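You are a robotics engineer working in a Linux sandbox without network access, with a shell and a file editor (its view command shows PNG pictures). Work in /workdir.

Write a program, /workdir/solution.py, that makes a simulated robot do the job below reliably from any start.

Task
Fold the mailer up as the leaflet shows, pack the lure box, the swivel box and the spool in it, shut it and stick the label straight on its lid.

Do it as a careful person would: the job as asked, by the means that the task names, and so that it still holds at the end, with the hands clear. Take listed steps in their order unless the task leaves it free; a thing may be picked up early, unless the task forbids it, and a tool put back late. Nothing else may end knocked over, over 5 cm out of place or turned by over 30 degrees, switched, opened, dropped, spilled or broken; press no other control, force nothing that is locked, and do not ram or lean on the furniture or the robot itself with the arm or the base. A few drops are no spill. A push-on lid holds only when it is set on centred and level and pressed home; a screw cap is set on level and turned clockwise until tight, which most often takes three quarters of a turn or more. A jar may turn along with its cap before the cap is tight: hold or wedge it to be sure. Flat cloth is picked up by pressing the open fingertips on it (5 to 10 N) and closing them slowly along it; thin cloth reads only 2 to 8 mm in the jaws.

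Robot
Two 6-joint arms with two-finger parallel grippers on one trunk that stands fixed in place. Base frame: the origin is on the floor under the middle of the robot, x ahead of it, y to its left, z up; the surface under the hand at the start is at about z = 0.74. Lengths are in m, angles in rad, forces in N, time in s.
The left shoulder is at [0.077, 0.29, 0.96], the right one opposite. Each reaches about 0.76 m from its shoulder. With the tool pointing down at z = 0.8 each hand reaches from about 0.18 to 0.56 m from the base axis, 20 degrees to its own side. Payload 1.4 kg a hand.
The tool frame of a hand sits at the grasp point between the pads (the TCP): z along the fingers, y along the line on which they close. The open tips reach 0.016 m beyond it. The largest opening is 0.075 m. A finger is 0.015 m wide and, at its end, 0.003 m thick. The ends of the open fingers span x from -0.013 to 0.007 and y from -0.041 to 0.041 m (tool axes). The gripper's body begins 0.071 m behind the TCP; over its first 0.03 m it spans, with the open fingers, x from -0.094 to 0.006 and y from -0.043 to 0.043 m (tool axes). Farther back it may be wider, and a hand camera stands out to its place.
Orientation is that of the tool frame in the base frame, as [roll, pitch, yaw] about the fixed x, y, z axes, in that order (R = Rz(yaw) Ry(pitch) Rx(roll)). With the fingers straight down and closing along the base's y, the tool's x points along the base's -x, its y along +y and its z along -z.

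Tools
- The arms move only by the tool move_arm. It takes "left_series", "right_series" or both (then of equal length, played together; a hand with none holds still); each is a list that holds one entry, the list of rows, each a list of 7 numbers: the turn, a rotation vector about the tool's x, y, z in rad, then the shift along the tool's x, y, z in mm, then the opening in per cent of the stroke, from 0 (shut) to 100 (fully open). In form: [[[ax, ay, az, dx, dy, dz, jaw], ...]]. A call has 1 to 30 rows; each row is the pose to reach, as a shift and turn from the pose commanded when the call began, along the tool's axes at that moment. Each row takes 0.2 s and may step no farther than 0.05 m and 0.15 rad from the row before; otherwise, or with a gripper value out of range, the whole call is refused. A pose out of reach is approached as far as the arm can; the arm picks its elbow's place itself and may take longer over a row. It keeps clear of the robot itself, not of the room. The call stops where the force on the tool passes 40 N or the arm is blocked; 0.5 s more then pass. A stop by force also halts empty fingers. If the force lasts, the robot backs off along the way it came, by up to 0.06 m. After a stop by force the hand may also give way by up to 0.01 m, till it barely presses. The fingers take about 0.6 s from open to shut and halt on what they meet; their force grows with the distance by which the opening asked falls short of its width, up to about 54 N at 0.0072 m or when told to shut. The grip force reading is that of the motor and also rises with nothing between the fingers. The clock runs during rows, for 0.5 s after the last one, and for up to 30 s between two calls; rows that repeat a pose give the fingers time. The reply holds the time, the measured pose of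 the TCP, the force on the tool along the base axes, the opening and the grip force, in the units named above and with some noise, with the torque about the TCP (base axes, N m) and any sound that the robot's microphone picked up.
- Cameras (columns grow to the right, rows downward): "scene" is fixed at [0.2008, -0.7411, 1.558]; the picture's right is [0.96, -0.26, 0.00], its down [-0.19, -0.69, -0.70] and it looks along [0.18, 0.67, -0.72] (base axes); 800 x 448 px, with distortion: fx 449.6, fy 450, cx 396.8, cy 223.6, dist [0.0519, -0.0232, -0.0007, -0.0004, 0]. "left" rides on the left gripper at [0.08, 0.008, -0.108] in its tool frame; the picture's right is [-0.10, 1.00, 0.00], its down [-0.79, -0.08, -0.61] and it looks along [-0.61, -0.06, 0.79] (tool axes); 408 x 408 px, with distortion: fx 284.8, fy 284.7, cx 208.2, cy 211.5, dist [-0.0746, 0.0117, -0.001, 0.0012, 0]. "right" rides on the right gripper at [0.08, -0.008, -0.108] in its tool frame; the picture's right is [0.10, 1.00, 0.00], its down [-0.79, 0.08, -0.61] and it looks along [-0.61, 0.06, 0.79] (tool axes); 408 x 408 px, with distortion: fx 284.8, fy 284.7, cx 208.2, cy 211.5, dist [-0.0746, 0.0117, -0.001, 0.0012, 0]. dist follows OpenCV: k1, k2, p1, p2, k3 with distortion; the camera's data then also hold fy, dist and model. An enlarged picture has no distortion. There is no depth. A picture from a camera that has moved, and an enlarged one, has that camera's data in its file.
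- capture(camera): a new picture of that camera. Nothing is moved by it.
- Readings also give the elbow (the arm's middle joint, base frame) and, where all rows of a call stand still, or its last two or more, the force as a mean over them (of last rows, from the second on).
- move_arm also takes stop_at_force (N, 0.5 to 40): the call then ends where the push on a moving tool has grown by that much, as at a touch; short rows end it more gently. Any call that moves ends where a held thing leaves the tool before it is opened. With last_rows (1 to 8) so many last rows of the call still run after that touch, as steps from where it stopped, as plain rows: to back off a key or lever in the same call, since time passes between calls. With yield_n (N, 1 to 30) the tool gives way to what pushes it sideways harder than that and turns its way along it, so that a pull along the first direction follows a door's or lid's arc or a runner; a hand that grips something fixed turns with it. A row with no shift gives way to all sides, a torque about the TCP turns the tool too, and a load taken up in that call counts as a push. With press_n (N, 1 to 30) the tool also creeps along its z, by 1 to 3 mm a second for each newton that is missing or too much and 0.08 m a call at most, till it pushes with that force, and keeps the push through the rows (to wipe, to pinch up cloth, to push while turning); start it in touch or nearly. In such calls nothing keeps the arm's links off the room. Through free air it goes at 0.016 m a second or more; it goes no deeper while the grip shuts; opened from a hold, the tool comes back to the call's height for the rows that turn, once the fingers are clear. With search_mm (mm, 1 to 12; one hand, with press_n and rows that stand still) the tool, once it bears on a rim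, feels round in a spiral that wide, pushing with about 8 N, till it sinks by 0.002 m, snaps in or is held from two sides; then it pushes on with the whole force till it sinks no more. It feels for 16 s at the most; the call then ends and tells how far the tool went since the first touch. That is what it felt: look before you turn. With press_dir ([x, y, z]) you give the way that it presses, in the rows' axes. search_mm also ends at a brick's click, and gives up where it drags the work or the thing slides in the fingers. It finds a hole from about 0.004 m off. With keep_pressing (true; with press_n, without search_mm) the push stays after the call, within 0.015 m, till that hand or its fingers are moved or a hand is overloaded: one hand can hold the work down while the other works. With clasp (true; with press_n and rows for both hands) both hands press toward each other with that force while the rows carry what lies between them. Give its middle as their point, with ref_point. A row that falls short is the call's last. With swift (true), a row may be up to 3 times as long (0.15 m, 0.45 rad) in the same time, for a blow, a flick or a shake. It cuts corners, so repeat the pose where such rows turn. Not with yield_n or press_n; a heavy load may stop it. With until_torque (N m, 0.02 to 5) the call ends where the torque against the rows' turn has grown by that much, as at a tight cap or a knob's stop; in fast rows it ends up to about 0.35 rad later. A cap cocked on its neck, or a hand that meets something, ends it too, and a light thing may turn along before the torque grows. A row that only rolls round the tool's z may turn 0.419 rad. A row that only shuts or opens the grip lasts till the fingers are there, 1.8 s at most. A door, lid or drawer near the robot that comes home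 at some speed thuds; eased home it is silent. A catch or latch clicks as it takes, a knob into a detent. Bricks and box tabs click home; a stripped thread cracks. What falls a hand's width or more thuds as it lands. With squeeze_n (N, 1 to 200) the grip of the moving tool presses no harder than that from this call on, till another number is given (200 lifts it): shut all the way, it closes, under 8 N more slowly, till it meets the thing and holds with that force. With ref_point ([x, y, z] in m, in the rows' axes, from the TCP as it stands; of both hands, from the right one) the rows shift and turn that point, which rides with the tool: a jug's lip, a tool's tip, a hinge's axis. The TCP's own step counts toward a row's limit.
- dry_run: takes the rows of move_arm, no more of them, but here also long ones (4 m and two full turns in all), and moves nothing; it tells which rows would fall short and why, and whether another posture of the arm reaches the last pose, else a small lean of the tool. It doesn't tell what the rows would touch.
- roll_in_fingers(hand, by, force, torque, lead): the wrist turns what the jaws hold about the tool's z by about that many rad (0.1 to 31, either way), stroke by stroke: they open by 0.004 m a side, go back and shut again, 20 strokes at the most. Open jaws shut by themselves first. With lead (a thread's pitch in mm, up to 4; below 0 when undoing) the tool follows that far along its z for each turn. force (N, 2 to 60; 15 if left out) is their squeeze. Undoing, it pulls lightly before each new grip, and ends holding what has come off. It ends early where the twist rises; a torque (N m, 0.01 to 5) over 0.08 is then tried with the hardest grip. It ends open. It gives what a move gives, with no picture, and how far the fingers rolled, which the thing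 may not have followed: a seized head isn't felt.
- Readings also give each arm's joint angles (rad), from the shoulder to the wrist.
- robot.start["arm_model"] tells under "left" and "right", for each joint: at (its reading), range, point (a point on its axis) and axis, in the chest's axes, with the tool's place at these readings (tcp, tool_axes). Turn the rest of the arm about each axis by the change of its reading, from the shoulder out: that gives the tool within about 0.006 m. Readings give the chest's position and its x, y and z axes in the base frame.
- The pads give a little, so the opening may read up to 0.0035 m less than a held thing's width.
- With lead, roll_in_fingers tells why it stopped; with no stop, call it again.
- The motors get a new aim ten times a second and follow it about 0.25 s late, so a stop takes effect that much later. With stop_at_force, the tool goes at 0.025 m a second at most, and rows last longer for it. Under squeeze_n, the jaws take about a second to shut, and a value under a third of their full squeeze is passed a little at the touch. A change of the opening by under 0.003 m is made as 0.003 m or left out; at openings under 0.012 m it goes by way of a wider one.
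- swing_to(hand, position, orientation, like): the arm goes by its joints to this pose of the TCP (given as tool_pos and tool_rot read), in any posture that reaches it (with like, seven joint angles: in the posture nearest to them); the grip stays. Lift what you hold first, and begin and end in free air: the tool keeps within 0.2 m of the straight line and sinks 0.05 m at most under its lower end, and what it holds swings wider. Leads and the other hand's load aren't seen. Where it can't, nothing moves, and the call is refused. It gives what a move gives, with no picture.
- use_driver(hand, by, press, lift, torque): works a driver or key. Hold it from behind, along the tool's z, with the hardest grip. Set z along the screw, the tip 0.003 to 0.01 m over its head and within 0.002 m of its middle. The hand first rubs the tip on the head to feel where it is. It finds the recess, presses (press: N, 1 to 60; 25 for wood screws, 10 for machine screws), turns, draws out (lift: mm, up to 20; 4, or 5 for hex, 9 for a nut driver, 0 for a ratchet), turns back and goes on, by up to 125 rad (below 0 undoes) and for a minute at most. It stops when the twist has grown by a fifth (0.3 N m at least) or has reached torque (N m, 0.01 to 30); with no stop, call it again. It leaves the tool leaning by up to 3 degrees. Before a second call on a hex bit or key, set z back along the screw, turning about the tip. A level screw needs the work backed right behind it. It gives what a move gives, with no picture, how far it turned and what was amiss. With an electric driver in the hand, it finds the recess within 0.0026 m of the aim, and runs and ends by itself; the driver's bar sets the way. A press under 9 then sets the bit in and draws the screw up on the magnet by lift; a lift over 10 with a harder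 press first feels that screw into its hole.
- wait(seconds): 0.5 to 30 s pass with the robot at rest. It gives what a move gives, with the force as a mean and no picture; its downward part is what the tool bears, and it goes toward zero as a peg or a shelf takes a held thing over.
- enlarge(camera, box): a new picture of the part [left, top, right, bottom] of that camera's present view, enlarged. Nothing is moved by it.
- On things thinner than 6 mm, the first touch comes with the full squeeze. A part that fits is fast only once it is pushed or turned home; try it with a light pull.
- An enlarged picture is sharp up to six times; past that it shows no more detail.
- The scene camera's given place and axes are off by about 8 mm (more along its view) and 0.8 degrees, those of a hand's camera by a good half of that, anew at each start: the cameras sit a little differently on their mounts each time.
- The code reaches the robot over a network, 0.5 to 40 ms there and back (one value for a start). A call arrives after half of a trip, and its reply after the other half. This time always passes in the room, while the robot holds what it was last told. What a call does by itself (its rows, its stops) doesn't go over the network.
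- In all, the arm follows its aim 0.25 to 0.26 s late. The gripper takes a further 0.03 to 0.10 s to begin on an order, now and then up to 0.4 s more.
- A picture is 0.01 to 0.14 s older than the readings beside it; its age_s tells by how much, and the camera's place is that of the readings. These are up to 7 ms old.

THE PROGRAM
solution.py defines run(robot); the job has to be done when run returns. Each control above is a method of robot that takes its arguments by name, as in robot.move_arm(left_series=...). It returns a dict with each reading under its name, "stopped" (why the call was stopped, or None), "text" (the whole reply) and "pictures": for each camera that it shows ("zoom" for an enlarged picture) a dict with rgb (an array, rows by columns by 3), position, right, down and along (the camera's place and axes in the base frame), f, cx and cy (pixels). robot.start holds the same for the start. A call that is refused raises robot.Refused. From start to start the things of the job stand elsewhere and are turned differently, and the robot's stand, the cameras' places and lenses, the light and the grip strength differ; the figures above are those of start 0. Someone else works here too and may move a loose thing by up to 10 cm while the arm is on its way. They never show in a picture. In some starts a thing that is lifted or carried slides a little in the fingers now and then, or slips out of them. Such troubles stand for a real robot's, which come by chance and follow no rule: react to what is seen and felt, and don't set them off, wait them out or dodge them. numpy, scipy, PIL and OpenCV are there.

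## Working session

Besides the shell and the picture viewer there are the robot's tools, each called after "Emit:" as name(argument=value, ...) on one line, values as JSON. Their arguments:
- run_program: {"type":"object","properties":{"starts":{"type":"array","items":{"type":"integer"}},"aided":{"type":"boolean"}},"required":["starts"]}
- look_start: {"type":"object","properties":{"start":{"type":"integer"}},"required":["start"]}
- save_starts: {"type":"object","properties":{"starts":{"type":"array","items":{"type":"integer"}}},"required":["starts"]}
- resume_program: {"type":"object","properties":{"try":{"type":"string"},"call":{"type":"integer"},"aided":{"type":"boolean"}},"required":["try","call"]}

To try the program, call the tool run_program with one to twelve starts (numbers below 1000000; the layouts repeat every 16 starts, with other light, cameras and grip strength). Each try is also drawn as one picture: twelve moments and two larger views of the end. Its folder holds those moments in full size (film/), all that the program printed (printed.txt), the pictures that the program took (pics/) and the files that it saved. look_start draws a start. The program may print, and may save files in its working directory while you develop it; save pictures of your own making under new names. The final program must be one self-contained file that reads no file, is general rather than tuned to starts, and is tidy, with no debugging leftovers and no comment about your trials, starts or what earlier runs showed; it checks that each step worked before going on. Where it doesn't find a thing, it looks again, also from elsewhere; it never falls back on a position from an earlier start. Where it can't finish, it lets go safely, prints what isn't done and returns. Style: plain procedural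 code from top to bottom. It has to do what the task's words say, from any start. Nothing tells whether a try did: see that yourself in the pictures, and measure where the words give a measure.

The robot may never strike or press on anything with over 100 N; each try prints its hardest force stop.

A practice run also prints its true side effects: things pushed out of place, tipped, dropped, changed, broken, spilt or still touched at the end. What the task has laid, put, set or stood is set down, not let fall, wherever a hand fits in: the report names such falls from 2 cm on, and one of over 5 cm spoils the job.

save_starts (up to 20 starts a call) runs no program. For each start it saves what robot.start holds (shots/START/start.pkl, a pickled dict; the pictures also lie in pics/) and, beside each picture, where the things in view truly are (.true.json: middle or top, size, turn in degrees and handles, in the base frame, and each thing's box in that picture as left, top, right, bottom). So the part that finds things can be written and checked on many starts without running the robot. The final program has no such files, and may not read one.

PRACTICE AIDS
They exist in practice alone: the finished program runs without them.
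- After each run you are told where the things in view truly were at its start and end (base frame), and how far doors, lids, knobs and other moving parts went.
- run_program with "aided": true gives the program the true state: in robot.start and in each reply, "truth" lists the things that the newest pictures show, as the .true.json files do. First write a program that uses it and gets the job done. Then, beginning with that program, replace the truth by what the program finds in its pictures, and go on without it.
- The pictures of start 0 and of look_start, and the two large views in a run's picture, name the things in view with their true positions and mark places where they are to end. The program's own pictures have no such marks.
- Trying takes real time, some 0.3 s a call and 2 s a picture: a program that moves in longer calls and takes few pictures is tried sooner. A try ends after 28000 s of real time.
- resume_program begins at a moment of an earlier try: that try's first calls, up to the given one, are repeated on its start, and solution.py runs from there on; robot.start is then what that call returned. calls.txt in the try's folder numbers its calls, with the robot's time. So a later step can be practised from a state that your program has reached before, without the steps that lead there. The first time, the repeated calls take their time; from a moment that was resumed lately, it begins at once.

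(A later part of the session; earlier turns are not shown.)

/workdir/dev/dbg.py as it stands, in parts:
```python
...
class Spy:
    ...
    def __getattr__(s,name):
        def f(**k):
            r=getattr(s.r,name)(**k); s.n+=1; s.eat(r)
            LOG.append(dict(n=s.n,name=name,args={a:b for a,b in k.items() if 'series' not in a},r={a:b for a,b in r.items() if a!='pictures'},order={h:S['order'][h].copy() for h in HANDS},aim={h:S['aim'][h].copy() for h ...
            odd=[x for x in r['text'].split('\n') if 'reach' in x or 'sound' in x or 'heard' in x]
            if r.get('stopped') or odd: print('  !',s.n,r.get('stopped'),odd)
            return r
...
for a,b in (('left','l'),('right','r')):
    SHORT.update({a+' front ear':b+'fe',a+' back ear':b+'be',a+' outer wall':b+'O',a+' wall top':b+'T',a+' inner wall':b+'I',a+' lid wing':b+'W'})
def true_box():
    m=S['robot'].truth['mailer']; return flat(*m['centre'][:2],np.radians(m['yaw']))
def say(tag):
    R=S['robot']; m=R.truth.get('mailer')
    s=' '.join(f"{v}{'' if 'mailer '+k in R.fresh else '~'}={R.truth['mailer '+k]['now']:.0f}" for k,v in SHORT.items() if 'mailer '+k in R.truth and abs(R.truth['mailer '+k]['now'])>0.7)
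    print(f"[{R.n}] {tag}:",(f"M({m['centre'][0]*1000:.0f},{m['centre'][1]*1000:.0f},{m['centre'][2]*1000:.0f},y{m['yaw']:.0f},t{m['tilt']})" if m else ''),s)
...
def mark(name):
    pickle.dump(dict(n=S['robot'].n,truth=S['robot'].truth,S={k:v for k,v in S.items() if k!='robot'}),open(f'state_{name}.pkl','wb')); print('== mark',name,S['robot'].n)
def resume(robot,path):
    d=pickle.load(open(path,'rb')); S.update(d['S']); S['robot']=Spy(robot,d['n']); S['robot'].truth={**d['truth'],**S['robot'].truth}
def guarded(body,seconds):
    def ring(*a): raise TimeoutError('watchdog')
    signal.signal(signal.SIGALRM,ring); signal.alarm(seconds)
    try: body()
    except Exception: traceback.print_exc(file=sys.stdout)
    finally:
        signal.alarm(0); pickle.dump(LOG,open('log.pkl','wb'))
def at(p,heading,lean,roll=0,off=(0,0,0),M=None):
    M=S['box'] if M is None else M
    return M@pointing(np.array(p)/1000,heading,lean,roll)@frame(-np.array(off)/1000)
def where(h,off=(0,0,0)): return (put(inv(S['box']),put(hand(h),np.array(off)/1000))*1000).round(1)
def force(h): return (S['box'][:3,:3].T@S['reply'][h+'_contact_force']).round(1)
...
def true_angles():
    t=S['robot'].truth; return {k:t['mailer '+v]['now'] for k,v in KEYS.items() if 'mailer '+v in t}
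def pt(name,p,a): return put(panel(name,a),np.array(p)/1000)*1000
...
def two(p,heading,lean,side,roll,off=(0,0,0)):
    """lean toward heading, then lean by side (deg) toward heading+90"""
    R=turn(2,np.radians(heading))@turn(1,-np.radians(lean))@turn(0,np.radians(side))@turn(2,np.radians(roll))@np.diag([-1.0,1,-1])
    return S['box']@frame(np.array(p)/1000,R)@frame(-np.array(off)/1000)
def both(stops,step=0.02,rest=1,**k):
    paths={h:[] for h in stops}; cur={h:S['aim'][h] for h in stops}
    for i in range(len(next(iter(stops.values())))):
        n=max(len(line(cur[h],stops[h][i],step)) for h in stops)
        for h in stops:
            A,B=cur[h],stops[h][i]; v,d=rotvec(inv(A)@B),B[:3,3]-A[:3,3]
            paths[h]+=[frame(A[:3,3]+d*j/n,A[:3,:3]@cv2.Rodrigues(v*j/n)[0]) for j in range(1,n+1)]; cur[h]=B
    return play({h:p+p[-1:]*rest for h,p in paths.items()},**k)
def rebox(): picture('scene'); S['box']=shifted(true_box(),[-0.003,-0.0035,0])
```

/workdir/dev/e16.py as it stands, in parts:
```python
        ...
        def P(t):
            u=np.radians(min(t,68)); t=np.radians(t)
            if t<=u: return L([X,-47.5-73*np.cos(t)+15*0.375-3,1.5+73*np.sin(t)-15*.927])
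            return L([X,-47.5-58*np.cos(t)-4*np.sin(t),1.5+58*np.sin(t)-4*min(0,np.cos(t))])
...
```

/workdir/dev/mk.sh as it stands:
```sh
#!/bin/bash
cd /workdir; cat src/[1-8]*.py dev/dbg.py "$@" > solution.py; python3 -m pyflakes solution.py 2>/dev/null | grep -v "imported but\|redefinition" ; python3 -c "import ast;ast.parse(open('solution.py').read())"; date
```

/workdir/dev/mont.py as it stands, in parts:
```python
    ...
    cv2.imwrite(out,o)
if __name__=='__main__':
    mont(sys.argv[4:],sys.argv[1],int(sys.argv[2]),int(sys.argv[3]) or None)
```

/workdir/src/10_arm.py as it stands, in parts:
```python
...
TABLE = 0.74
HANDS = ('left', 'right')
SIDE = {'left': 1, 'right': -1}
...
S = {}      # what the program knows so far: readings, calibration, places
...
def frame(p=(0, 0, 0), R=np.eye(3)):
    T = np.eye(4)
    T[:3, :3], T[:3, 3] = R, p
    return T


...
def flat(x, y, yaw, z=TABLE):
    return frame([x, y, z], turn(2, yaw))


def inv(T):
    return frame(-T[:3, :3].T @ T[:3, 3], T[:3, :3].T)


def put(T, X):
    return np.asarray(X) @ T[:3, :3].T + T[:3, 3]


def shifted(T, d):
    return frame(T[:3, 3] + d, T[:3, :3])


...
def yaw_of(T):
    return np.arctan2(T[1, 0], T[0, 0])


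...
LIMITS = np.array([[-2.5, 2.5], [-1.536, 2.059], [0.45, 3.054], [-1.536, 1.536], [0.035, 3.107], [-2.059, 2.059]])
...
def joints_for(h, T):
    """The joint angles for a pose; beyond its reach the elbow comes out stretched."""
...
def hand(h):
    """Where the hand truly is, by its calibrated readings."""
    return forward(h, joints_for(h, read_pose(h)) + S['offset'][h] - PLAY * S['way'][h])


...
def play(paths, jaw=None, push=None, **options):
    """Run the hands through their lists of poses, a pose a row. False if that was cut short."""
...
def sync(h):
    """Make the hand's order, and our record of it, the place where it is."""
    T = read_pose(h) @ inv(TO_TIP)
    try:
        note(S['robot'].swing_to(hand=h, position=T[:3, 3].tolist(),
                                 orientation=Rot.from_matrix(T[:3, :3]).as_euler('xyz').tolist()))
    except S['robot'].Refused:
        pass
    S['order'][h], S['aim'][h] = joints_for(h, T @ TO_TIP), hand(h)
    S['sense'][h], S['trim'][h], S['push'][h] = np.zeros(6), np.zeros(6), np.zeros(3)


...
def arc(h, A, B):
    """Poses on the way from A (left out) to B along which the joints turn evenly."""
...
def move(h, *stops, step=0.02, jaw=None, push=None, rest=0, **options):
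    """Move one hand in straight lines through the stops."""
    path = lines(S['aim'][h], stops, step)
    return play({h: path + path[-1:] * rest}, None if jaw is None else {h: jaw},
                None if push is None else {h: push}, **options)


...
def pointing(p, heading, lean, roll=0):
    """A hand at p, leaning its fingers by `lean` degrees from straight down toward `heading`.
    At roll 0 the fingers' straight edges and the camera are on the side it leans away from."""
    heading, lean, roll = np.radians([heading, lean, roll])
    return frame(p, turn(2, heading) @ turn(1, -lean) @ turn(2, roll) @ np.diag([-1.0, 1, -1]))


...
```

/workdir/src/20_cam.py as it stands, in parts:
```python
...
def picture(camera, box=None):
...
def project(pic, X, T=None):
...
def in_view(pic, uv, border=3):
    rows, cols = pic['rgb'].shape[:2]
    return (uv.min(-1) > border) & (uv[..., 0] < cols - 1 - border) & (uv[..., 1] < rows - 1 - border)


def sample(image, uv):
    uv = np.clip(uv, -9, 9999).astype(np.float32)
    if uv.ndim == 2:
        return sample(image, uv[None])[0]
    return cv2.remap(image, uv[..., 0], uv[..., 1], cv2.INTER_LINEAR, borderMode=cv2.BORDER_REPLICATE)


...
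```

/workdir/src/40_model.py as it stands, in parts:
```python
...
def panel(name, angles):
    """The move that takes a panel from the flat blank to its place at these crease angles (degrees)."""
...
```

View /workdir/start0/pics/000_scene.png

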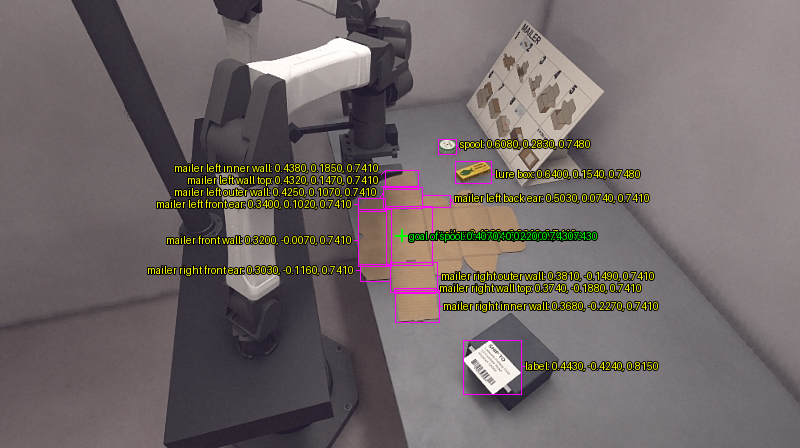

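View /workdir/v/leaf.png

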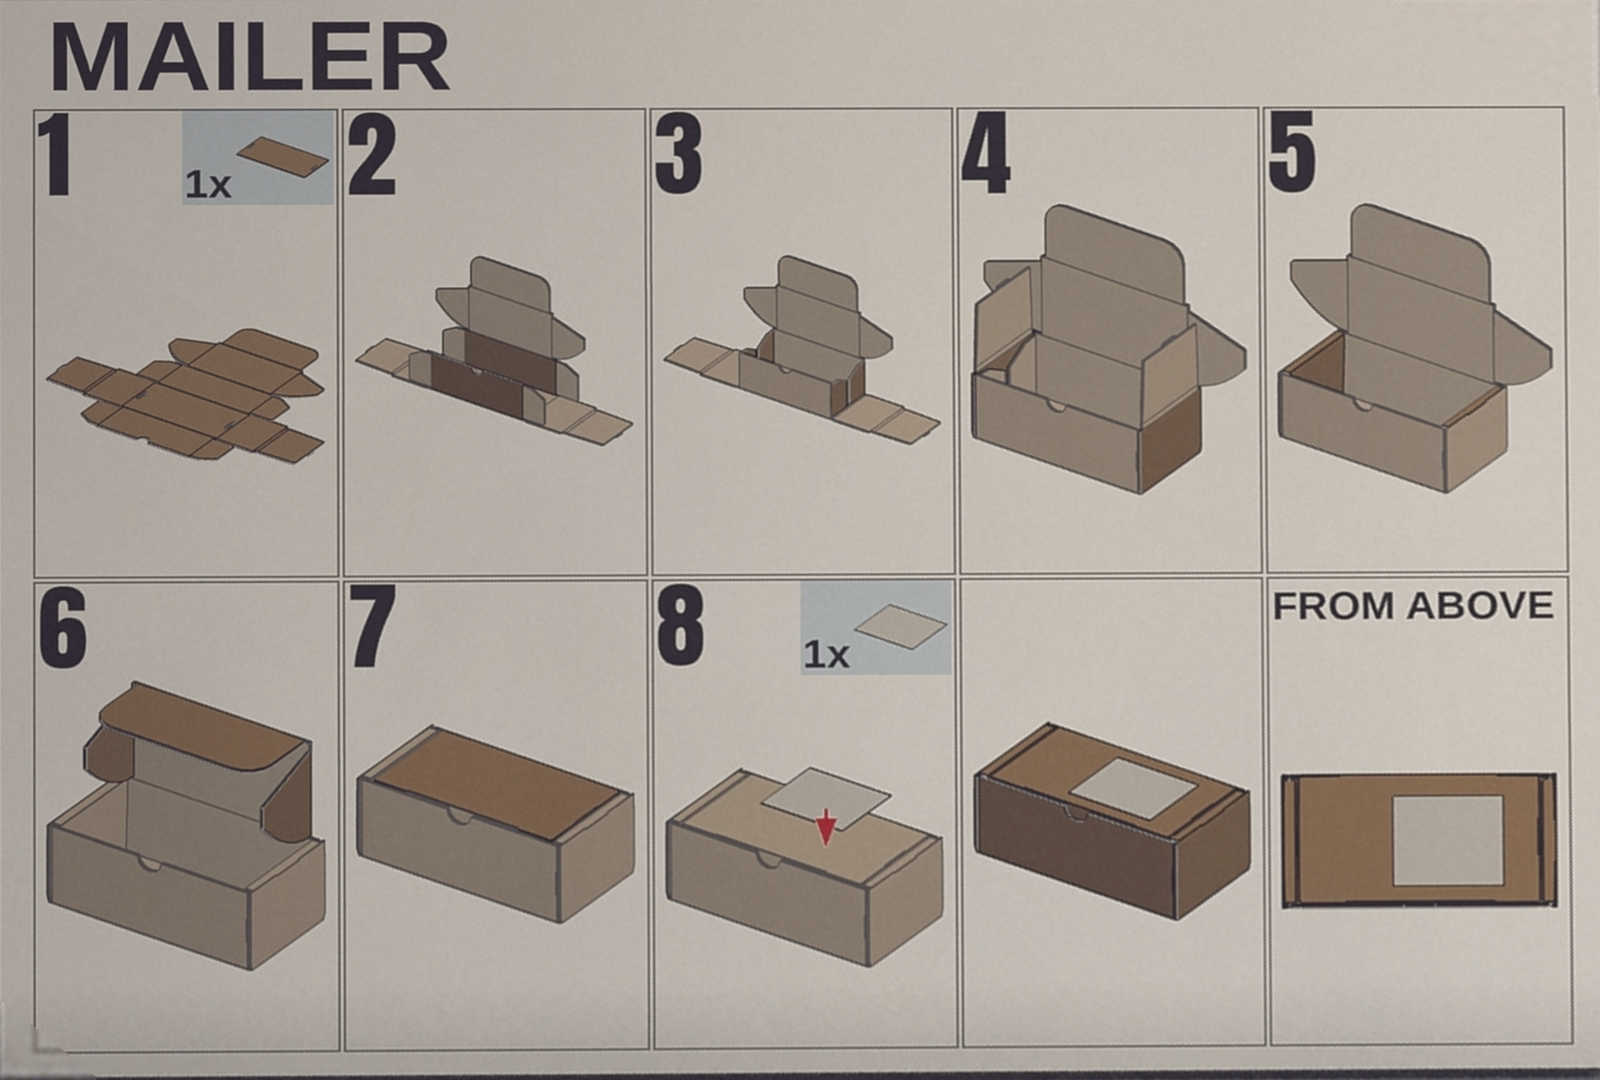

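```bash
cd /workdir; cat > dev/chk.py <<'EOF'
# offline clearance tool: exec after src files
import glob
for f_ in sorted(glob.glob('/workdir/src/[1-8]*.py')): exec(open(f_).read())
exec(open('/workdir/dev/dbg.py').read())
from scipy.spatial import ConvexHull
S['offset']={h:np.zeros(6) for h in HANDS}
S['box']=flat(0.42,0.02,-np.pi/2)
def rect(x0,x1,y0,y1): return [(x0,y0),(x1,y0),(x1,y1),(x0,y1)]
POLY={'floor':rect(-93.2,93.2,-47.5,47.5),'front':rect(-89.8,89.8,-120.5,-47.5),'back':rect(-89.8,89.8,47.5,120.5),'lid':rect(-82,82,120.5,212.4),
 'tuck':[(-77.4,212.4),(77.4,212.4),(77.4,262),(60,280),(-60,280),(-77.4,262)]}
ear=[(89.8,51),(133.2,53),(133.2,102.5),(108.6,117.3),(89.8,118.7)]
for s in (-1,1):
    for n,p in (('back ear',ear),('front ear',[(x,-y) for x,y in ear]),('outer',rect(93.2,166.4,-49,49)),('top',rect(166.4,173.1,-44.7,44.7)),('inner',[(173.1,-44.7),(244.2,-41.7),(244.2,41.7),(173.1,44.7)]),
      ('wing',[(82,122),(92.1,124.6),(113.9,133.3),(138.2,153.7),(146,163),(146,183.5),(82,206.3)])): POLY[(n,s)]=[(s*x,y) for x,y in p]
def _pts(p):
    p=np.array(p,float); e=[a+(b-a)*t for a,b in zip(p,np.roll(p,-1,0)) for t in np.arange(0,1,2/np.linalg.norm(b-a))]
    g=np.mgrid[p[:,0].min():p[:,0].max():4,p[:,1].min():p[:,1].max():4].reshape(2,-1).T; E=ConvexHull(p).equations
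    return np.c_[(q:=np.vstack([e,g[(g@E[:,:2].T+E[:,2]).max(1)<0]])),np.full(len(q),1.5)]/1000
PTS={k:_pts(p) for k,p in POLY.items()}
def box_(x0,x1,y0,y1,z0,z1): return [(x,y,z) for x in(x0,x1) for y in(y0,y1) for z in(z0,z1)]
def parts(jaw):
    w=jaw*.375; P={}
    for s in(-1,1):
        P['f%+d'%s]=[(x,s*(w+t),z) for z,x0,th in((0,-6,2.5),(-29,-39,6.5)) for x in(x0,6) for t in(0,th)]
        P['F%+d'%s]=[(x,s*(w+t),z) for z,x0,th in((-29,-39,6.5),(-76,-94,22),(-87,-94,22)) for x in(x0,6) for t in(0,th)]
    P['body']=box_(-96,7,-44,44,-126,-87); P['motor']=box_(-80,-8,-36,36,-215,-126); P['cam']=box_(58,103,-25,25,-150,-112); P['brk']=box_(0,70,-18,18,-145,-122)
    return {k:np.array(v)/1000 for k,v in P.items()}
_E={}
def eqs(jaw):
    j=round(jaw)
    if j not in _E: _E[j]={k:(v,np.unique(ConvexHull(v).equations.round(6),axis=0)) for k,v in parts(j).items()}
    return _E[j]
def nm(k): return k if isinstance(k,str) else k[0].replace(' ','_')+'%+d'%k[1]
def gaps(T,jaw,ang,lim=8,M=None):
    M=S['box'] if M is None else M; out={}
    for k,p in PTS.items():
        q=put(inv(T)@M@panel(k,ang),p)
        d={n:(q@E[:,:3].T+E[:,3]).max(1).min()*1000-1.5 for n,(v,E) in eqs(jaw).items()}; n=min(d,key=d.get)
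        if d[n]<lim: out[nm(k)]=f'{n}:{d[n]:.0f}'
    return out
def check(h,T,jaw,ang,tag='',lim=8,other=None,M=None):
    q=joints_for(h,T); m=np.minimum(q-LIMITS[:,0],LIMITS[:,1]-q); V={k:put(T,v[0]) for k,v in eqs(jaw).items()}
    hi=np.vstack([v for k,v in V.items() if k[0]!='f']); al=np.vstack(list(V.values())); mid=al[np.abs(al[:,1])<0.42]
    s=f'{tag} {h[0]} room {np.degrees(m.min()):.0f}(j{m.argmin()+1}) z{(hi[:,2].min()-TABLE)*1000:.0f} x{mid[:,0].min()*1000 if len(mid) else 999:.0f}'
    if other is not None: s+=' apart %.0f'%(apart_(T,other)*1000)
    print(s,' '.join(f'{k}={v}' for k,v in gaps(T,jaw,ang,lim,M).items()))
def apart_(A,B):
    f=lambda T:put(T,np.array([[-.044,0,-.182],[-.044,0,-.10],[.085,0,-.125]])); a,b=f(A),f(B)
    D=np.linalg.norm(a[:,None]-b[None],axis=2)-np.array([[.15,.13,.11],[.13,.13,.11],[.11,.11,.07]])
    return D.min()
EOF
python3 - <<'EOF'
import json,glob,numpy as np
for k in range(16):
    d={}
    for f in glob.glob(f'/workdir/shots/{k}/pics/*.true.json'):
        j=json.load(open(f)); j=j if isinstance(j,list) else j.get('things',j)
        for t in j: d[t['name']]=t
    if k==0: print([n for n in d if 'mailer ' not in n]); print(d['label'])
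    g=lambda n:(' '.join('%4.0f'%(1000*x) for x in (d[n].get('centre') or d[n].get('top'))[:2])+' %4.0f'%d[n].get('yaw',0)) if n in d else '      -       '
    print('%2d'%k,' | '.join(g(n) for n in('mailer','label','lure box','swivel box','spool')))
EOF
```

```text
['mailer', 'lure box', 'swivel box', 'spool', 'label']
{'name': 'label', 'centre': [0.443, -0.424, 0.815], 'size': [0.076, 0.066, 0.0], 'yaw': -69.0, 'tilt': 0, 'foot_top_z': [0.815, 0.816]}
 0  403  -21 -100 |  443 -424  -69 |  640  154   14 |  357  381  -87 |  608  283  -90
 1  478 -111 -173 |  341 -488  -94 |  569  213   32 |  404  155   34 |  563   90  -62
 2  468  -23  -80 |  647 -343  -63 |  467  388  -25 |  696  338  -46 |  581  271  166
 3  520  -37  140 |  536 -369 -104 |  631  274 -120 |  541  171  -83 |  429  295   16
 4  404  -16  -53 |  421 -354 -108 |  395  323   23 |  530  267 -169 |  555  473 -144
 5  428 -165  -49 |  396 -540  -66 |  413  134  -22 |  597  122   15 |  527  292   44
 6  448  -29 -126 |  357 -345 -123 |  419  305  179 |  423  408   74 |  461  221   60
 7  538  -45   93 |  435 -435  -57 |  337  262  108 |  433  248 -110 |  616  317   53
 8  434  -73  -96 |  548 -396  -98 |  389  353   65 |  439  245  -84 |  568  205   86
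 9  454   16  -62 |       -        |  375  309  -74 |  678  296 -179 |  677  447  168
10  450 -128  -91 |  347 -492  -93 |  391  199  -32 |  563  126 -105 |  643  268   64
11  464  -80  133 |  515 -387  -68 |  460  147 -136 |  447  373  174 |  690  203  169
12  422  -10 -121 |  492 -314  -64 |  414  343   18 |  518  367 -161 |  338  221  131
13  461   57 -154 |  330 -387 -100 |  360  432  -47 |  325  223 -114 |  622  305 -128
14  412 -145  -86 |  408 -506  -80 |  366  184   83 |  439  241  -79 |  565  107   86
15  375  -62  -99 |  340 -455 -109 |  560  316  125 |  450  324   16 |  543   95  102
```

```bash
cd /workdir; cat > dev/top16.py <<'EOF'
exec(open('/workdir/dev/chk.py').read())
def load(k,cam='scene'):
    st=pickle.load(open(f'/workdir/shots/{k}/start.pkl','rb')); p=st['pictures'][cam]
    return dict(p,T=frame(p['position'],np.c_[p['right'],p['down'],p['along']]))
if __name__=='__main__':
    ims=[]
    for k in range(16):
        p=load(k); x,y=np.meshgrid(np.arange(1.0,0.1,-0.004),np.arange(0.7,-0.75,-0.004),indexing='ij')
        uv=project(p,np.dstack([x,y,0*x+TABLE])); im=sample(p['rgb'],uv).copy(); im[~in_view(p,uv,0)]=0
        for gx in (0.27,0.5,0.7): im[int((1-gx)/.004),::4]=(255,0,0)
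        for gy in (-0.3,0,0.3): im[::4,int((0.7-gy)/.004)]=(255,0,0)
        cv2.putText(im,str(k),(5,20),0,0.7,(255,255,0),2); ims.append(im)
    cv2.imwrite('/workdir/v/top16.png',np.vstack([np.hstack(ims[i:i+4]) for i in range(0,16,4)])[...,::-1])
EOF
python3 dev/top16.py
```

```text
(no output)
```

View /workdir/v/top16.png

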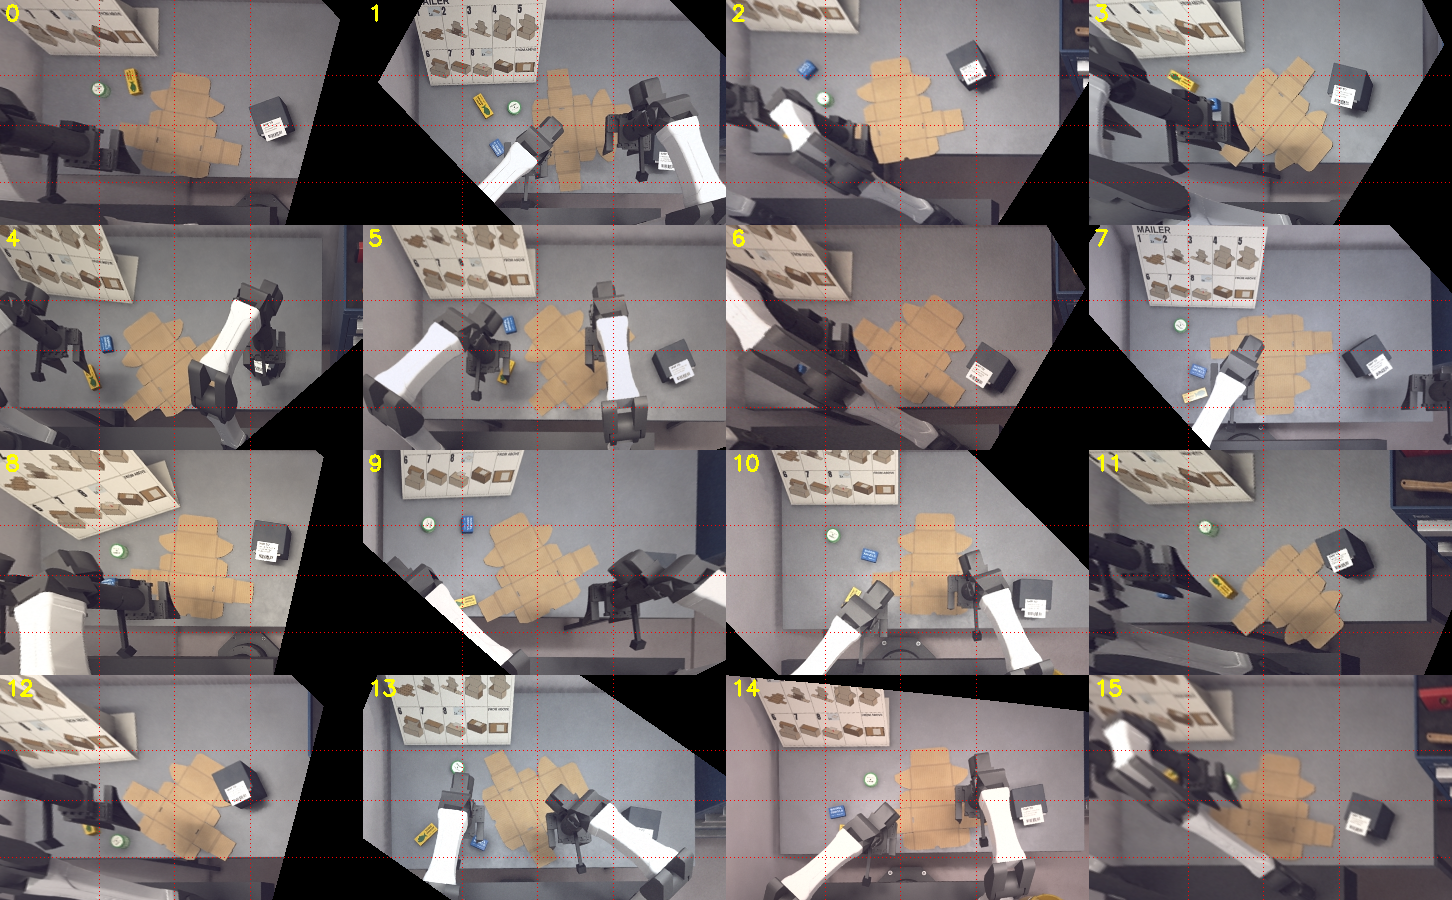

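```bash
cd /workdir
cat > dev/e17.py <<'EOF'
def tip_at(h,p,z):
    return pointing([p[0],p[1],TABLE+z],np.degrees(np.arctan2(p[1]-0.3*SIDE[h],p[0]-0.06)),22)
def slide(goal,d):
    M=S['box']; a,b=np.array([M[0,3],M[1,3],yaw_of(M)]),np.array(goal)
    C=lambda h,g:-SIDE[h]*np.array([0.1385+g,d*(0.055+g),0])
    play({h:arc(h,S['aim'][h],tip_at(h,put(M,C(h,0.009)),0.04)) for h in HANDS},{h:0 for h in HANDS})
    both({h:[tip_at(h,put(M,C(h,0.009)),0.008)] for h in HANDS},rest=0); both({h:[tip_at(h,put(M,C(h,0.009)),-0.001)] for h in HANDS},step=0.004); print([where(h) for h in HANDS])
    n=int(max(np.linalg.norm(b[:2]-a[:2]),0.15*abs(b[2]-a[2]))/0.008)+1
    Ms=[flat(*(a+(b-a)*k/n)) for k in range(n+1)]
    both({h:[tip_at(h,put(M,C(h,-0.004)),-0.001)] for h in HANDS},step=0.005); print([where(h) for h in HANDS])
    play({h:[tip_at(h,put(m,C(h,-0.004)),-0.001) for m in Ms+Ms[-1:]] for h in HANDS}); S['box']=Ms[-1]; print([where(h) for h in HANDS])
    both({h:[tip_at(h,put(Ms[-1],C(h,0.008)),0.0),tip_at(h,put(Ms[-1],C(h,0.008)),0.05)] for h in HANDS},step=0.01)
def run(robot):
    def body():
        resume(robot,'/workdir/runs/010_start0/state_cal.pkl')
        slide([0.44,0.0,-np.pi/2],-1); rebox(); say('slid'); mark('std')
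        R=S['box'][:3,:3]; X=-45
        def ang(): picture('left'); a=true_angles(); return a['front'],S['robot'].truth['mailer']['tilt']
        H=at([5,-25,2],180,45,-90)
        play({'right':arc('right',S['aim']['right'],shifted(H,[0,0,0.03])),'left':arc('left',S['aim']['left'],at([X,-127,40],90,10,-90,(0,-37.5,0)))},{'left':100})
        move('right',H); move('right',H,push=[0,0,-16],rest=2); print('hold',where('right')); mark('held')
        for mode,lean,N,d in (('in',10,5,2),('in',10,9,2),('in',10,14,2),('in',10,9,5),('in',3,9,2),('in',20,9,2),('out',18,9,2),('out',30,9,2)):
            off=(0,-37.5,0) if mode=='in' else (0,2.5,0); jaw=100 if mode=='in' else 0
            L=lambda q:two(q,90,lean,-10,-90,off)
            move('left',L([X,-127,20]),L([X,-127,8]),jaw=jaw,rest=1); move('left',L([X,-127,-1]),step=0.003,rest=1); w0=where('left',off)
            move('left',L([X,-120.5,-1]),step=0.003); move('left',L([X,-120.5,-1]),push=R@[0,N,0],rest=3); w1=where('left',off); f1=force('left')
            th=np.radians(np.arange(0,14.1,d*0.7)); V=4*np.minimum(1,th/0.2)
            play({'left':[L([X,-47.5-73*np.cos(t),w1[2]+73*np.sin(t)]) for t in list(th)+[th[-1]]]},push={'left':[R@[0,N*np.cos(t)+v*np.sin(t),-N*np.sin(t)+v*np.cos(t)] for t,v in zip(th,V)]})
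            print(mode,lean,N,d,w0,w1,f1,'->',where('left',off),force('left'),ang())
            move('left',L([X,-130,20]),push=[0,0,0],rest=2); picture('left'); say('   free'); S['box']=shifted(true_box(),[-0.003,-0.0035,0])
    guarded(body,500)
EOF
cat > /tmp/c.py <<'EOF'
exec(open('/workdir/dev/chk.py').read())
S['box']=flat(0.44,0,-np.pi/2)
H=at([5,-25,2],180,45,-90); check('right',H,0,{})
for off,j,lean in(((0,-37.5,0),100,10),((0,-37.5,0),100,20),((0,2.5,0),0,18),((0,2.5,0),0,30)):
    T=two([-45,-127,0],90,lean,-10,-90,off); check('left',T,j,{},other=H); print(put(inv(S['box'])@T,[[0,0,0],[.08,0,-.12]])*1000)
EOF
python3 /tmp/c.py; dev/mk.sh dev/e17.py
```

```text
 r room 47(j5) z18 x312 floor=f-1:-2
 l room 62(j3) z26 x274 apart 4 front=f-1:5
[[ -45.     -90.07     6.512]
 [-144.622 -108.179  109.213]]
 l room 54(j3) z24 x237 apart 6 front=f-1:5
[[ -45.     -91.762   12.826]
 [-144.622 -127.429  110.822]]
 l room 49(j3) z23 x207 apart 14 front=f+1:5
[[ -45.    -129.378   -0.773]
 [-144.622 -161.604   98.408]]
 l room 41(j3) z19 x167 apart 24 front=f+1:5
[[ -45.    -129.165   -1.25 ]
 [-144.622 -181.308   89.064]]
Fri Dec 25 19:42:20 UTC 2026
```

```bash
cd /workdir; sed -i "s/('out',30,9,2)/('out',24,9,2)/" dev/e17.py; dev/mk.sh dev/e17.py
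```

```text
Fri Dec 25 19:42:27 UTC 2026
```

Emit:
resume_program(try="010_start0", call=36, aided=true)

```text
start 0: the program ran to its end; ended at 169 s after 74 calls; force stops 0; side effects: tackle mailer is still touched; picture: runs/025_start0/film.png
truly, at the start (base frame, m): mailer middle [0.403, -0.021, 0.741], turned -100.0 degrees; lure box middle [0.64, 0.154, 0.748], turned 14.0 degrees; mailer inside top [0.407, -0.022, 0.743], turned -100.0 degrees; swivel box middle [0.357, 0.381, 0.748], turned -87.0 degrees; spool middle [0.608, 0.283, 0.748], turned -90.0 degrees; label middle [0.443, -0.424, 0.815], turned -69.0 degrees; mailer left front ear middle [0.34, 0.102, 0.741], turned to -0.0 degrees (shut 90.0, open 0.0); mailer right front ear middle [0.303, -0.116, 0.741], turned to -0.0 degrees (shut 90.0, open 0.0); mailer front wall middle [0.32, -0.007, 0.741], turned to -0.0 degrees (shut 90.0, open 0.0); mailer left outer wall middle [0.425, 0.107, 0.741], turned to -0.0 degrees (shut 90.0, open 0.0); mailer left wall top middle [0.432, 0.147, 0.741], turned to 0.0 degrees (shut 90.0, open 0.0); mailer left inner wall middle [0.438, 0.185, 0.741], turned to 0.0 degrees (shut 90.0, open 0.0); mailer right outer wall middle [0.381, -0.149, 0.741], turned to -0.0 degrees (shut 90.0, open 0.0); mailer right wall top middle [0.374, -0.188, 0.741], turned to 0.0 degrees (shut 90.0, open 0.0); mailer right inner wall middle [0.368, -0.227, 0.741], turned to 0.0 degrees (shut 90.0, open 0.0); mailer left back ear middle [0.503, 0.074, 0.741], turned to 0.0 degrees (shut 90.0, open 0.0)
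truly, at the end (base frame, m): mailer middle [0.426, -0.027, 0.741], turned -106.0 degrees; lure box middle [0.64, 0.154, 0.748], turned 14.0 degrees; mailer inside top [0.43, -0.028, 0.743], turned -106.0 degrees; swivel box middle [0.357, 0.381, 0.748], turned -87.0 degrees; spool middle [0.608, 0.283, 0.748], turned -90.0 degrees; label middle [0.443, -0.424, 0.815], turned -69.0 degrees; mailer front wall middle [0.345, -0.004, 0.741], turned to 0.0 degrees (shut 90.0, open 0.0); mailer left front ear middle [0.377, 0.102, 0.742], turned to 0.5 degrees (shut 90.0, open 0.0); mailer right front ear middle [0.316, -0.111, 0.742], turned to 0.1 degrees (shut 90.0, open 0.0); mailer back wall middle [0.507, -0.05, 0.741], turned to -0.0 degrees (shut 90.0, open 0.0); mailer right outer wall middle [0.39, -0.152, 0.742], turned to 0.6 degrees (shut 90.0, open 0.0); mailer right back ear middle [0.475, -0.156, 0.742], turned to 0.0 degrees (shut 90.0, open 0.0); mailer left outer wall middle [0.461, 0.098, 0.742], turned to 0.2 degrees (shut 90.0, open 0.0); mailer right wall top middle [0.379, -0.19, 0.742], turned to -0.2 degrees (shut 90.0, open 0.0); mailer left back ear middle [0.535, 0.057, 0.742], turned to 0.3 degrees (shut 90.0, open 0.0); mailer left wall top middle [0.472, 0.137, 0.742], turned to -0.2 degrees (shut 90.0, open 0.0)
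truly, parts that move: mailer left front ear turns from 90 (shut) to 0 (open) degrees: -0 at the start, -0 to 0.5 on the way, 0.5 at the end; mailer right front ear turns from 90 (shut) to 0 (open) degrees: -0 at the start, -0 to 0.1 on the way, 0.1 at the end; mailer front wall turns from 90 (shut) to 0 (open) degrees: -0 at the start, -0 to 0.9 on the way, 0 at the end; mailer left outer wall turns from 90 (shut) to 0 (open) degrees: -0 at the start, -0 to 0.3 on the way, 0.2 at the end; mailer left wall top turns from 90 (shut) to 0 (open) degrees: 0 at the start, -0.2 to 0 on the way, -0.2 at the end; mailer left inner wall turns from 90 (shut) to 0 (open) degrees: 0 at the start, 0 to 0 on the way, 0 at the end; mailer right outer wall turns from 90 (shut) to 0 (open) degrees: -0 at the start, -0 to 0.7 on the way, 0.6 at the end; mailer right wall top turns from 90 (shut) to 0 (open) degrees: 0 at the start, -0.2 to 0 on the way, -0.2 at the end
[array([-147.1,   62.1,    1.9]), array([148.3, -65.9,   2.5])]
[array([-139.5,   56.8,    1.7]), array([148.3, -65.7,   1.4])]
[array([-134.8,   54. ,    2.2]), array([ 161.8, -127.9,   -0.6])]
[43] slid: M(411,-19,742,y-98,t0) 
== mark std 43
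hold [  6.7 -27.9   1.1]
== mark held 46
in 10 5 2 [ -45.6 -128.3    1.6] [ -44.2 -117.1    2.2] [ 0.6 -3.7 -2. ] -> [-33.  -75.5  40.4] [-0.2  0.5 -2. ] (0.1, 0)
[54]    free: M(412,-18,741,y-98,t0) 
in 10 9 2 [ -44.3 -129.1    1.7] [ -44.6 -114.2    3.1] [ 0.2 -8.  -1.3] -> [-26.8 -51.5  46.7] [-0.3 -0.8 -1.6] (0.1, 0)
[62]    free: M(415,-20,741,y-100,t0) 
in 10 14 2 [ -46.  -130.1    1.4] [-30.8 -44.6  28.7] [-0.1  1.1 -1.4] -> [-27.6 -21.5  84. ] [ 0.6 -0.2 -3.2] (0.0, 0)
[70]    free: M(421,-24,741,y-103,t0) 
in 10 9 5 [ -47.  -131.5    0.8] [ -46.5 -116.7    1.8] [ 0.  -7.3 -2.5] -> [-33.8 -45.3  53.8] [-0.2  0.1 -0.1] (0.0, 0)
[78]    free: M(424,-25,741,y-104,t0) 
in 3 9 2 [ -44.5 -129.3    0.7] [ -44.7 -116.5    1.8] [ 0.5 -8.3 -1.3] -> [-36.8 -44.7  41.6] [ 0.2  0.5 -3. ] (0.8, 0)
[86]    free: M(425,-26,741,y-105,t0) F=1
in 20 9 2 [ -45.9 -128.5    2. ] [ -46.2 -117.1    4.3] [ 0.4 -7.8 -1.6] -> [-38.4 -53.9  55.8] [ 0.1  0.5 -2.6] (0.0, 0)
[94]    free: M(426,-27,741,y-106,t0) 
out 18 9 2 [ -47.2 -131.4    2. ] [-37.4 -68.8  30.6] [ 1.3 -0.5 -1.6] -> [-37.1 -56.9  87.9] [ 0.1 -0.5 -2.8] (0.0, 0)
[102]    free: M(426,-27,741,y-106,t0) 
out 24 9 2 [ -46.8 -127.8    2.8] [-37.1 -69.6  34.1] [ 0.2 -0.1 -2.5] -> [-37.1 -61.5  94.3] [-0.5  0.4 -3.4] (0.0, 0)
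[110]    free: M(426,-27,741,y-106,t0)
```

```bash
cd /workdir; cat > dev/e18.py <<'EOF'
def tip_at(h,p,z):
    return pointing([p[0],p[1],TABLE+z],np.degrees(np.arctan2(p[1]-0.3*SIDE[h],p[0]-0.06)),22)
def slide(goal,d):
    M=S['box']; a,b=np.array([M[0,3],M[1,3],yaw_of(M)]),np.array(goal)
    C=lambda h,g:-SIDE[h]*np.array([0.1385+g,d*(0.055+g),0])
    play({h:arc(h,S['aim'][h],tip_at(h,put(M,C(h,0.009)),0.04)) for h in HANDS},{h:0 for h in HANDS})
    both({h:[tip_at(h,put(M,C(h,0.009)),0.008)] for h in HANDS},rest=0); both({h:[tip_at(h,put(M,C(h,0.009)),-0.003)] for h in HANDS},step=0.004); print([where(h) for h in HANDS])
    z={h:hand(h)[2,3]-TABLE for h in HANDS}
    n=int(max(np.linalg.norm(b[:2]-a[:2]),0.15*abs(b[2]-a[2]))/0.008)+1
    Ms=[flat(*(a+(b-a)*k/n)) for k in range(n+1)]
    both({h:[tip_at(h,put(M,C(h,0.009)),z[h]),tip_at(h,put(M,C(h,-0.006)),z[h])] for h in HANDS},step=0.005); print([where(h) for h in HANDS])
    play({h:[tip_at(h,put(m,C(h,-0.006)),z[h]) for m in Ms+Ms[-1:]] for h in HANDS}); S['box']=Ms[-1]; print([where(h) for h in HANDS])
    both({h:[tip_at(h,put(Ms[-1],C(h,0.008)),z[h]+0.001),tip_at(h,put(Ms[-1],C(h,0.008)),0.05)] for h in HANDS},step=0.01)
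def run(robot):
    def body():
        resume(robot,'/workdir/runs/010_start0/state_cal.pkl')
        slide([0.44,0.0,-np.pi/2],-1); rebox(); say('slid'); mark('std')
        H=at([0,0,2],180,35,-90)
        play({'right':arc('right',S['aim']['right'],shifted(H,[0,0,0.03])),'left':arc('left',S['aim']['left'],at([-250,-25,40],0,10,90,(0,37.5,0)))},{'left':100})
        move('right',H); move('right',H,push=[0,0,-12],rest=2); print('hold',where('right')); mark('held')
        for mode,lean,N,d in (('in',10,1.5,2),('in',10,3,2),('in',10,5,2),('in',10,3,5),('in',2,3,2),('in',-5,3,2),('in',20,3,2),('in',30,3,2),('out',10,3,2),('out',18,3,2),('out',30,3,2)):
            R=S['box'][:3,:3]
            off=(0,37.5,0) if mode=='in' else (0,-2.5,0); jaw=100 if mode=='in' else 0
            L=lambda x,z:at([x,-25,z],0,lean,90,off)
            move('left',L(-251,20),L(-251,8),jaw=jaw,rest=1); move('left',L(-251,-3),step=0.003,rest=1); w0=where('left',off); z=w0[2]
            move('left',L(-251,z),L(-244,z),step=0.003); move('left',L(-244,z),push=R@[N,0,0],rest=2); w1=where('left',off); f1=force('left')
            th=np.arange(0,18.1,d)/151; V=0.8*np.minimum(1,th/0.1)
            play({'left':[L(-93-151*np.cos(t),z+151*np.sin(t)) for t in list(th)+[th[-1]]]},push={'left':[R@[N*np.cos(t)+v*np.sin(t),0,-N*np.sin(t)+v*np.cos(t)] for t,v in zip(th,V)]})
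            picture('left'); e=pt(('inner',-1),[-244,0,0],true_angles())[2]
            print(mode,lean,N,d,w0,w1,f1,'->',where('left',off),force('left'),'EDGE %.1f'%e)
            move('left',L(-256,20),push=[0,0,0],rest=1); picture('left'); S['box']=shifted(true_box(),[-0.003,-0.0035,0])
        say('end')
    guarded(body,500)
EOF
dev/mk.sh dev/e18.py
```

```text
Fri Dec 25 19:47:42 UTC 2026
```

Emit:
resume_program(try="010_start0", call=36, aided=true)

```text
start 0: the program ran to its end; ended at 190 s after 98 calls; force stops 0; side effects: tackle mailer is still touched; picture: runs/026_start0/film.png
truly, at the start (base frame, m): mailer middle [0.403, -0.021, 0.741], turned -100.0 degrees; lure box middle [0.64, 0.154, 0.748], turned 14.0 degrees; mailer inside top [0.407, -0.022, 0.743], turned -100.0 degrees; swivel box middle [0.357, 0.381, 0.748], turned -87.0 degrees; spool middle [0.608, 0.283, 0.748], turned -90.0 degrees; label middle [0.443, -0.424, 0.815], turned -69.0 degrees; mailer left front ear middle [0.34, 0.102, 0.741], turned to -0.0 degrees (shut 90.0, open 0.0); mailer right front ear middle [0.303, -0.116, 0.741], turned to -0.0 degrees (shut 90.0, open 0.0); mailer front wall middle [0.32, -0.007, 0.741], turned to -0.0 degrees (shut 90.0, open 0.0); mailer left outer wall middle [0.425, 0.107, 0.741], turned to -0.0 degrees (shut 90.0, open 0.0); mailer left wall top middle [0.432, 0.147, 0.741], turned to 0.0 degrees (shut 90.0, open 0.0); mailer left inner wall middle [0.438, 0.185, 0.741], turned to 0.0 degrees (shut 90.0, open 0.0); mailer right outer wall middle [0.381, -0.149, 0.741], turned to -0.0 degrees (shut 90.0, open 0.0); mailer right wall top middle [0.374, -0.188, 0.741], turned to 0.0 degrees (shut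 90.0, open 0.0); mailer right inner wall middle [0.368, -0.227, 0.741], turned to 0.0 degrees (shut 90.0, open 0.0); mailer left back ear middle [0.503, 0.074, 0.741], turned to 0.0 degrees (shut 90.0, open 0.0)
truly, at the end (base frame, m): mailer middle [0.438, 0.003, 0.741], turned -90.0 degrees; lure box middle [0.645, 0.168, 0.748], turned 0.0 degrees; mailer inside top [0.442, 0.003, 0.743], turned -90.0 degrees; swivel box middle [0.357, 0.381, 0.748], turned -87.0 degrees; spool middle [0.608, 0.283, 0.748], turned -90.0 degrees; label middle [0.443, -0.424, 0.815], turned -69.0 degrees; mailer left inner wall middle [0.436, 0.212, 0.742], turned to 0.8 degrees (shut 90.0, open 0.0); mailer front wall middle [0.354, 0.002, 0.742], turned to 0.1 degrees (shut 90.0, open 0.0); mailer back wall middle [0.522, 0.004, 0.741], turned to 0.0 degrees (shut 90.0, open 0.0); mailer left wall top middle [0.437, 0.173, 0.742], turned to 0.6 degrees (shut 90.0, open 0.0); mailer right outer wall middle [0.439, -0.127, 0.742], turned to 0.0 degrees (shut 90.0, open 0.0); mailer right front ear middle [0.356, -0.108, 0.742], turned to 0.0 degrees (shut 90.0, open 0.0); mailer right back ear middle [0.521, -0.107, 0.742], turned to 0.0 degrees (shut 90.0, open 0.0); mailer left outer wall middle [0.437, 0.133, 0.741], turned to 0.0 degrees (shut 90.0, open 0.0); mailer left front ear middle [0.355, 0.113, 0.742], turned to 0.0 degrees (shut 90.0, open 0.0); mailer left back ear middle [0.52, 0.114, 0.742], turned to 0.0 degrees (shut 90.0, open 0.0)
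truly, parts that move: mailer left front ear turns from 90 (shut) to 0 (open) degrees: -0 at the start, -0 to -0 on the way, 0 at the end; mailer right front ear turns from 90 (shut) to 0 (open) degrees: -0 at the start, -0 to -0 on the way, 0 at the end; mailer front wall turns from 90 (shut) to 0 (open) degrees: -0 at the start, -0 to 0.1 on the way, 0.1 at the end; mailer left outer wall turns from 90 (shut) to 0 (open) degrees: -0 at the start, -0 to 4.7 on the way, 0 at the end; mailer left wall top turns from 90 (shut) to 0 (open) degrees: 0 at the start, -0.3 to 3.6 on the way, 0.6 at the end; mailer left inner wall turns from 90 (shut) to 0 (open) degrees: 0 at the start, -0.1 to 3.3 on the way, 0.8 at the end; mailer right outer wall turns from 90 (shut) to 0 (open) degrees: -0 at the start, -0 to -0 on the way, 0 at the end; mailer right wall top turns from 90 (shut) to 0 (open) degrees: 0 at the start, 0 to 0.1 on the way, 0.1 at the end
[array([-146.4,   63.6,    1.9]), array([148.3, -65.7,   2.3])]
[array([-135.1,   52.5,    3.7]), array([134. , -49.9,   2.7])]
[array([-132.3,   50.4,    3.6]), array([133.8, -52. ,   3.6])]
[43] slid: M(437,3,742,y-90,t0) 
== mark std 43
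hold [ 2.2 -4.1  1.6]
== mark held 46
in 10 1.5 2 [-250.3  -26.6   -0.8] [-241.   -22.1    2.2] [-1.5 -2.2 -0.3] -> [-236.2  -23.9   18.5] [-0.9  0.5 -2.8] EDGE 0.0
in 10 3 2 [-251.7  -27.9   -0.6] [-241.8  -22.5    2. ] [-1.  -1.8  0. ] -> [-229.   -23.5   19.3] [ 0.2 -0.1 -2.5] EDGE 0.0
in 10 5 2 [-253.5  -26.9   -0.6] [-222.9  -22.6    3.4] [-0.9 -1.1 -1.2] -> [-220.1  -23.3   18.2] [-0.6  0.2 -2.4] EDGE 0.0
in 10 3 5 [-252.2  -26.1   -0.6] [-231.7  -20.9    2.7] [-0.3 -0.6 -1.1] -> [-228.9  -22.2   16.6] [-0.5 -1.1 -2. ] EDGE 0.0
in 2 3 2 [-250.6  -27.4   -1.3] [-242.3  -23.6   -0.9] [-3.5  0.5 -0.1] -> [-241.1  -23.9   17.1] [-3.4 -0.1 -1.8] EDGE 18.7
in -5 3 2 [-251.7  -27.6    7.4] [-230.8  -22.3    6.7] [-0.6 -1.8 -1. ] -> [-228.2  -21.    25.5] [ 0.3  1.2 -2.1] EDGE 0.2
in 20 3 2 [-250.7  -28.5   -0.1] [-242.2  -27.1    0.8] [-2.3  0.  -2.6] -> [-240.9  -28.    18.2] [-3.1 -0.9 -1.9] EDGE 19.2
in 30 3 2 [-251.4  -25.9    0.3] [-242.   -25.8    1.4] [-3.1  2.1 -1.5] -> [-240.3  -26.4   19. ] [-3.8 -1.2 -2.1] EDGE 20.2
out 10 3 2 [-252.7  -26.4   -0.3] [-241.6  -25.7    1.1] [-2.7 -0.3 -1.4] -> [-240.   -26.8   18.5] [-3.6 -0.4 -2.1] EDGE 20.2
out 18 3 2 [-251.2  -25.8    0.3] [-241.4  -24.9    1.2] [-3.6  4.  -1.6] -> [-239.9  -25.5   19.6] [-2.7 -0.6 -2.4] EDGE 20.7
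out 30 3 2 [-249.   -28.6    0.5] [-241.   -27.4    1.6] [-3.1  2.  -1.1] -> [-231.6  -26.2   23.7] [-0.5  0.1 -2.7] EDGE 1.8
[134] end: M(438,3,741,y-90,t0) lI=1
```

```bash
cd /workdir
cat > dev/e19.py <<'EOF'
def run(robot):
    def body():
        resume(robot,'/workdir/runs/026_start0/state_std.pkl'); X=-45
        H=at([5,-25,2],180,45,-90)
        play({'right':arc('right',S['aim']['right'],shifted(H,[0,0,0.04])),'left':arc('left',S['aim']['left'],at([X,-127,50],90,10,-90))})
        move('right',H); move('right',H,push=[0,0,-16],rest=2); print('hold',where('right')); mark('held')
        for mode,lean,N,D in (('out',16,4,2),('out',16,7,2),('out',16,7,4),('out',16,10,4),('out',10,7,3),('out',22,7,3),('in',5,7,3),('in',12,7,3),('in',20,7,3),('in',12,10,4)):
            R=S['box'][:3,:3]
            off=(0,-37.5,0) if mode=='in' else (0,2.5,0); jaw=100 if mode=='in' else 0
            L=lambda y,z:at([X,y,z],90,lean,-90,off)
            move('left',L(-127,20),L(-127,8),jaw=jaw,rest=1); move('left',L(-127,-3),step=0.003,rest=1); w0=where('left',off); z=w0[2]
            move('left',L(-127,z),push=[0,0,-D]); move('left',L(-120.5,z),step=0.002,push=R@[0,N,-D],rest=2); w1=where('left',off); f1=force('left')
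            th=np.arange(0,16.1,1)/73; V=np.interp(th,[0,0.05,0.22],[-D,1,4])
            play({'left':[L(-47.5-73*np.cos(t),z+73*np.sin(t)) for t in list(th)+[th[-1]]]},push={'left':[R@[0,N*np.cos(t)+v*np.sin(t),-N*np.sin(t)+v*np.cos(t)] for t,v in zip(th,V)]})
            picture('left'); e=pt('front',[0,-120,0],true_angles())[2]
            print(mode,lean,N,D,w0,w1,f1,'->',where('left',off),force('left'),'EDGE %.1f'%e)
            move('left',L(-130,20),push=[0,0,0],rest=1); picture('left'); S['box']=shifted(true_box(),[-0.003,-0.0035,0]); say('  ')
    guarded(body,500)
EOF
dev/mk.sh dev/e19.py
```

```text
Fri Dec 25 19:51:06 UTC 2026
```

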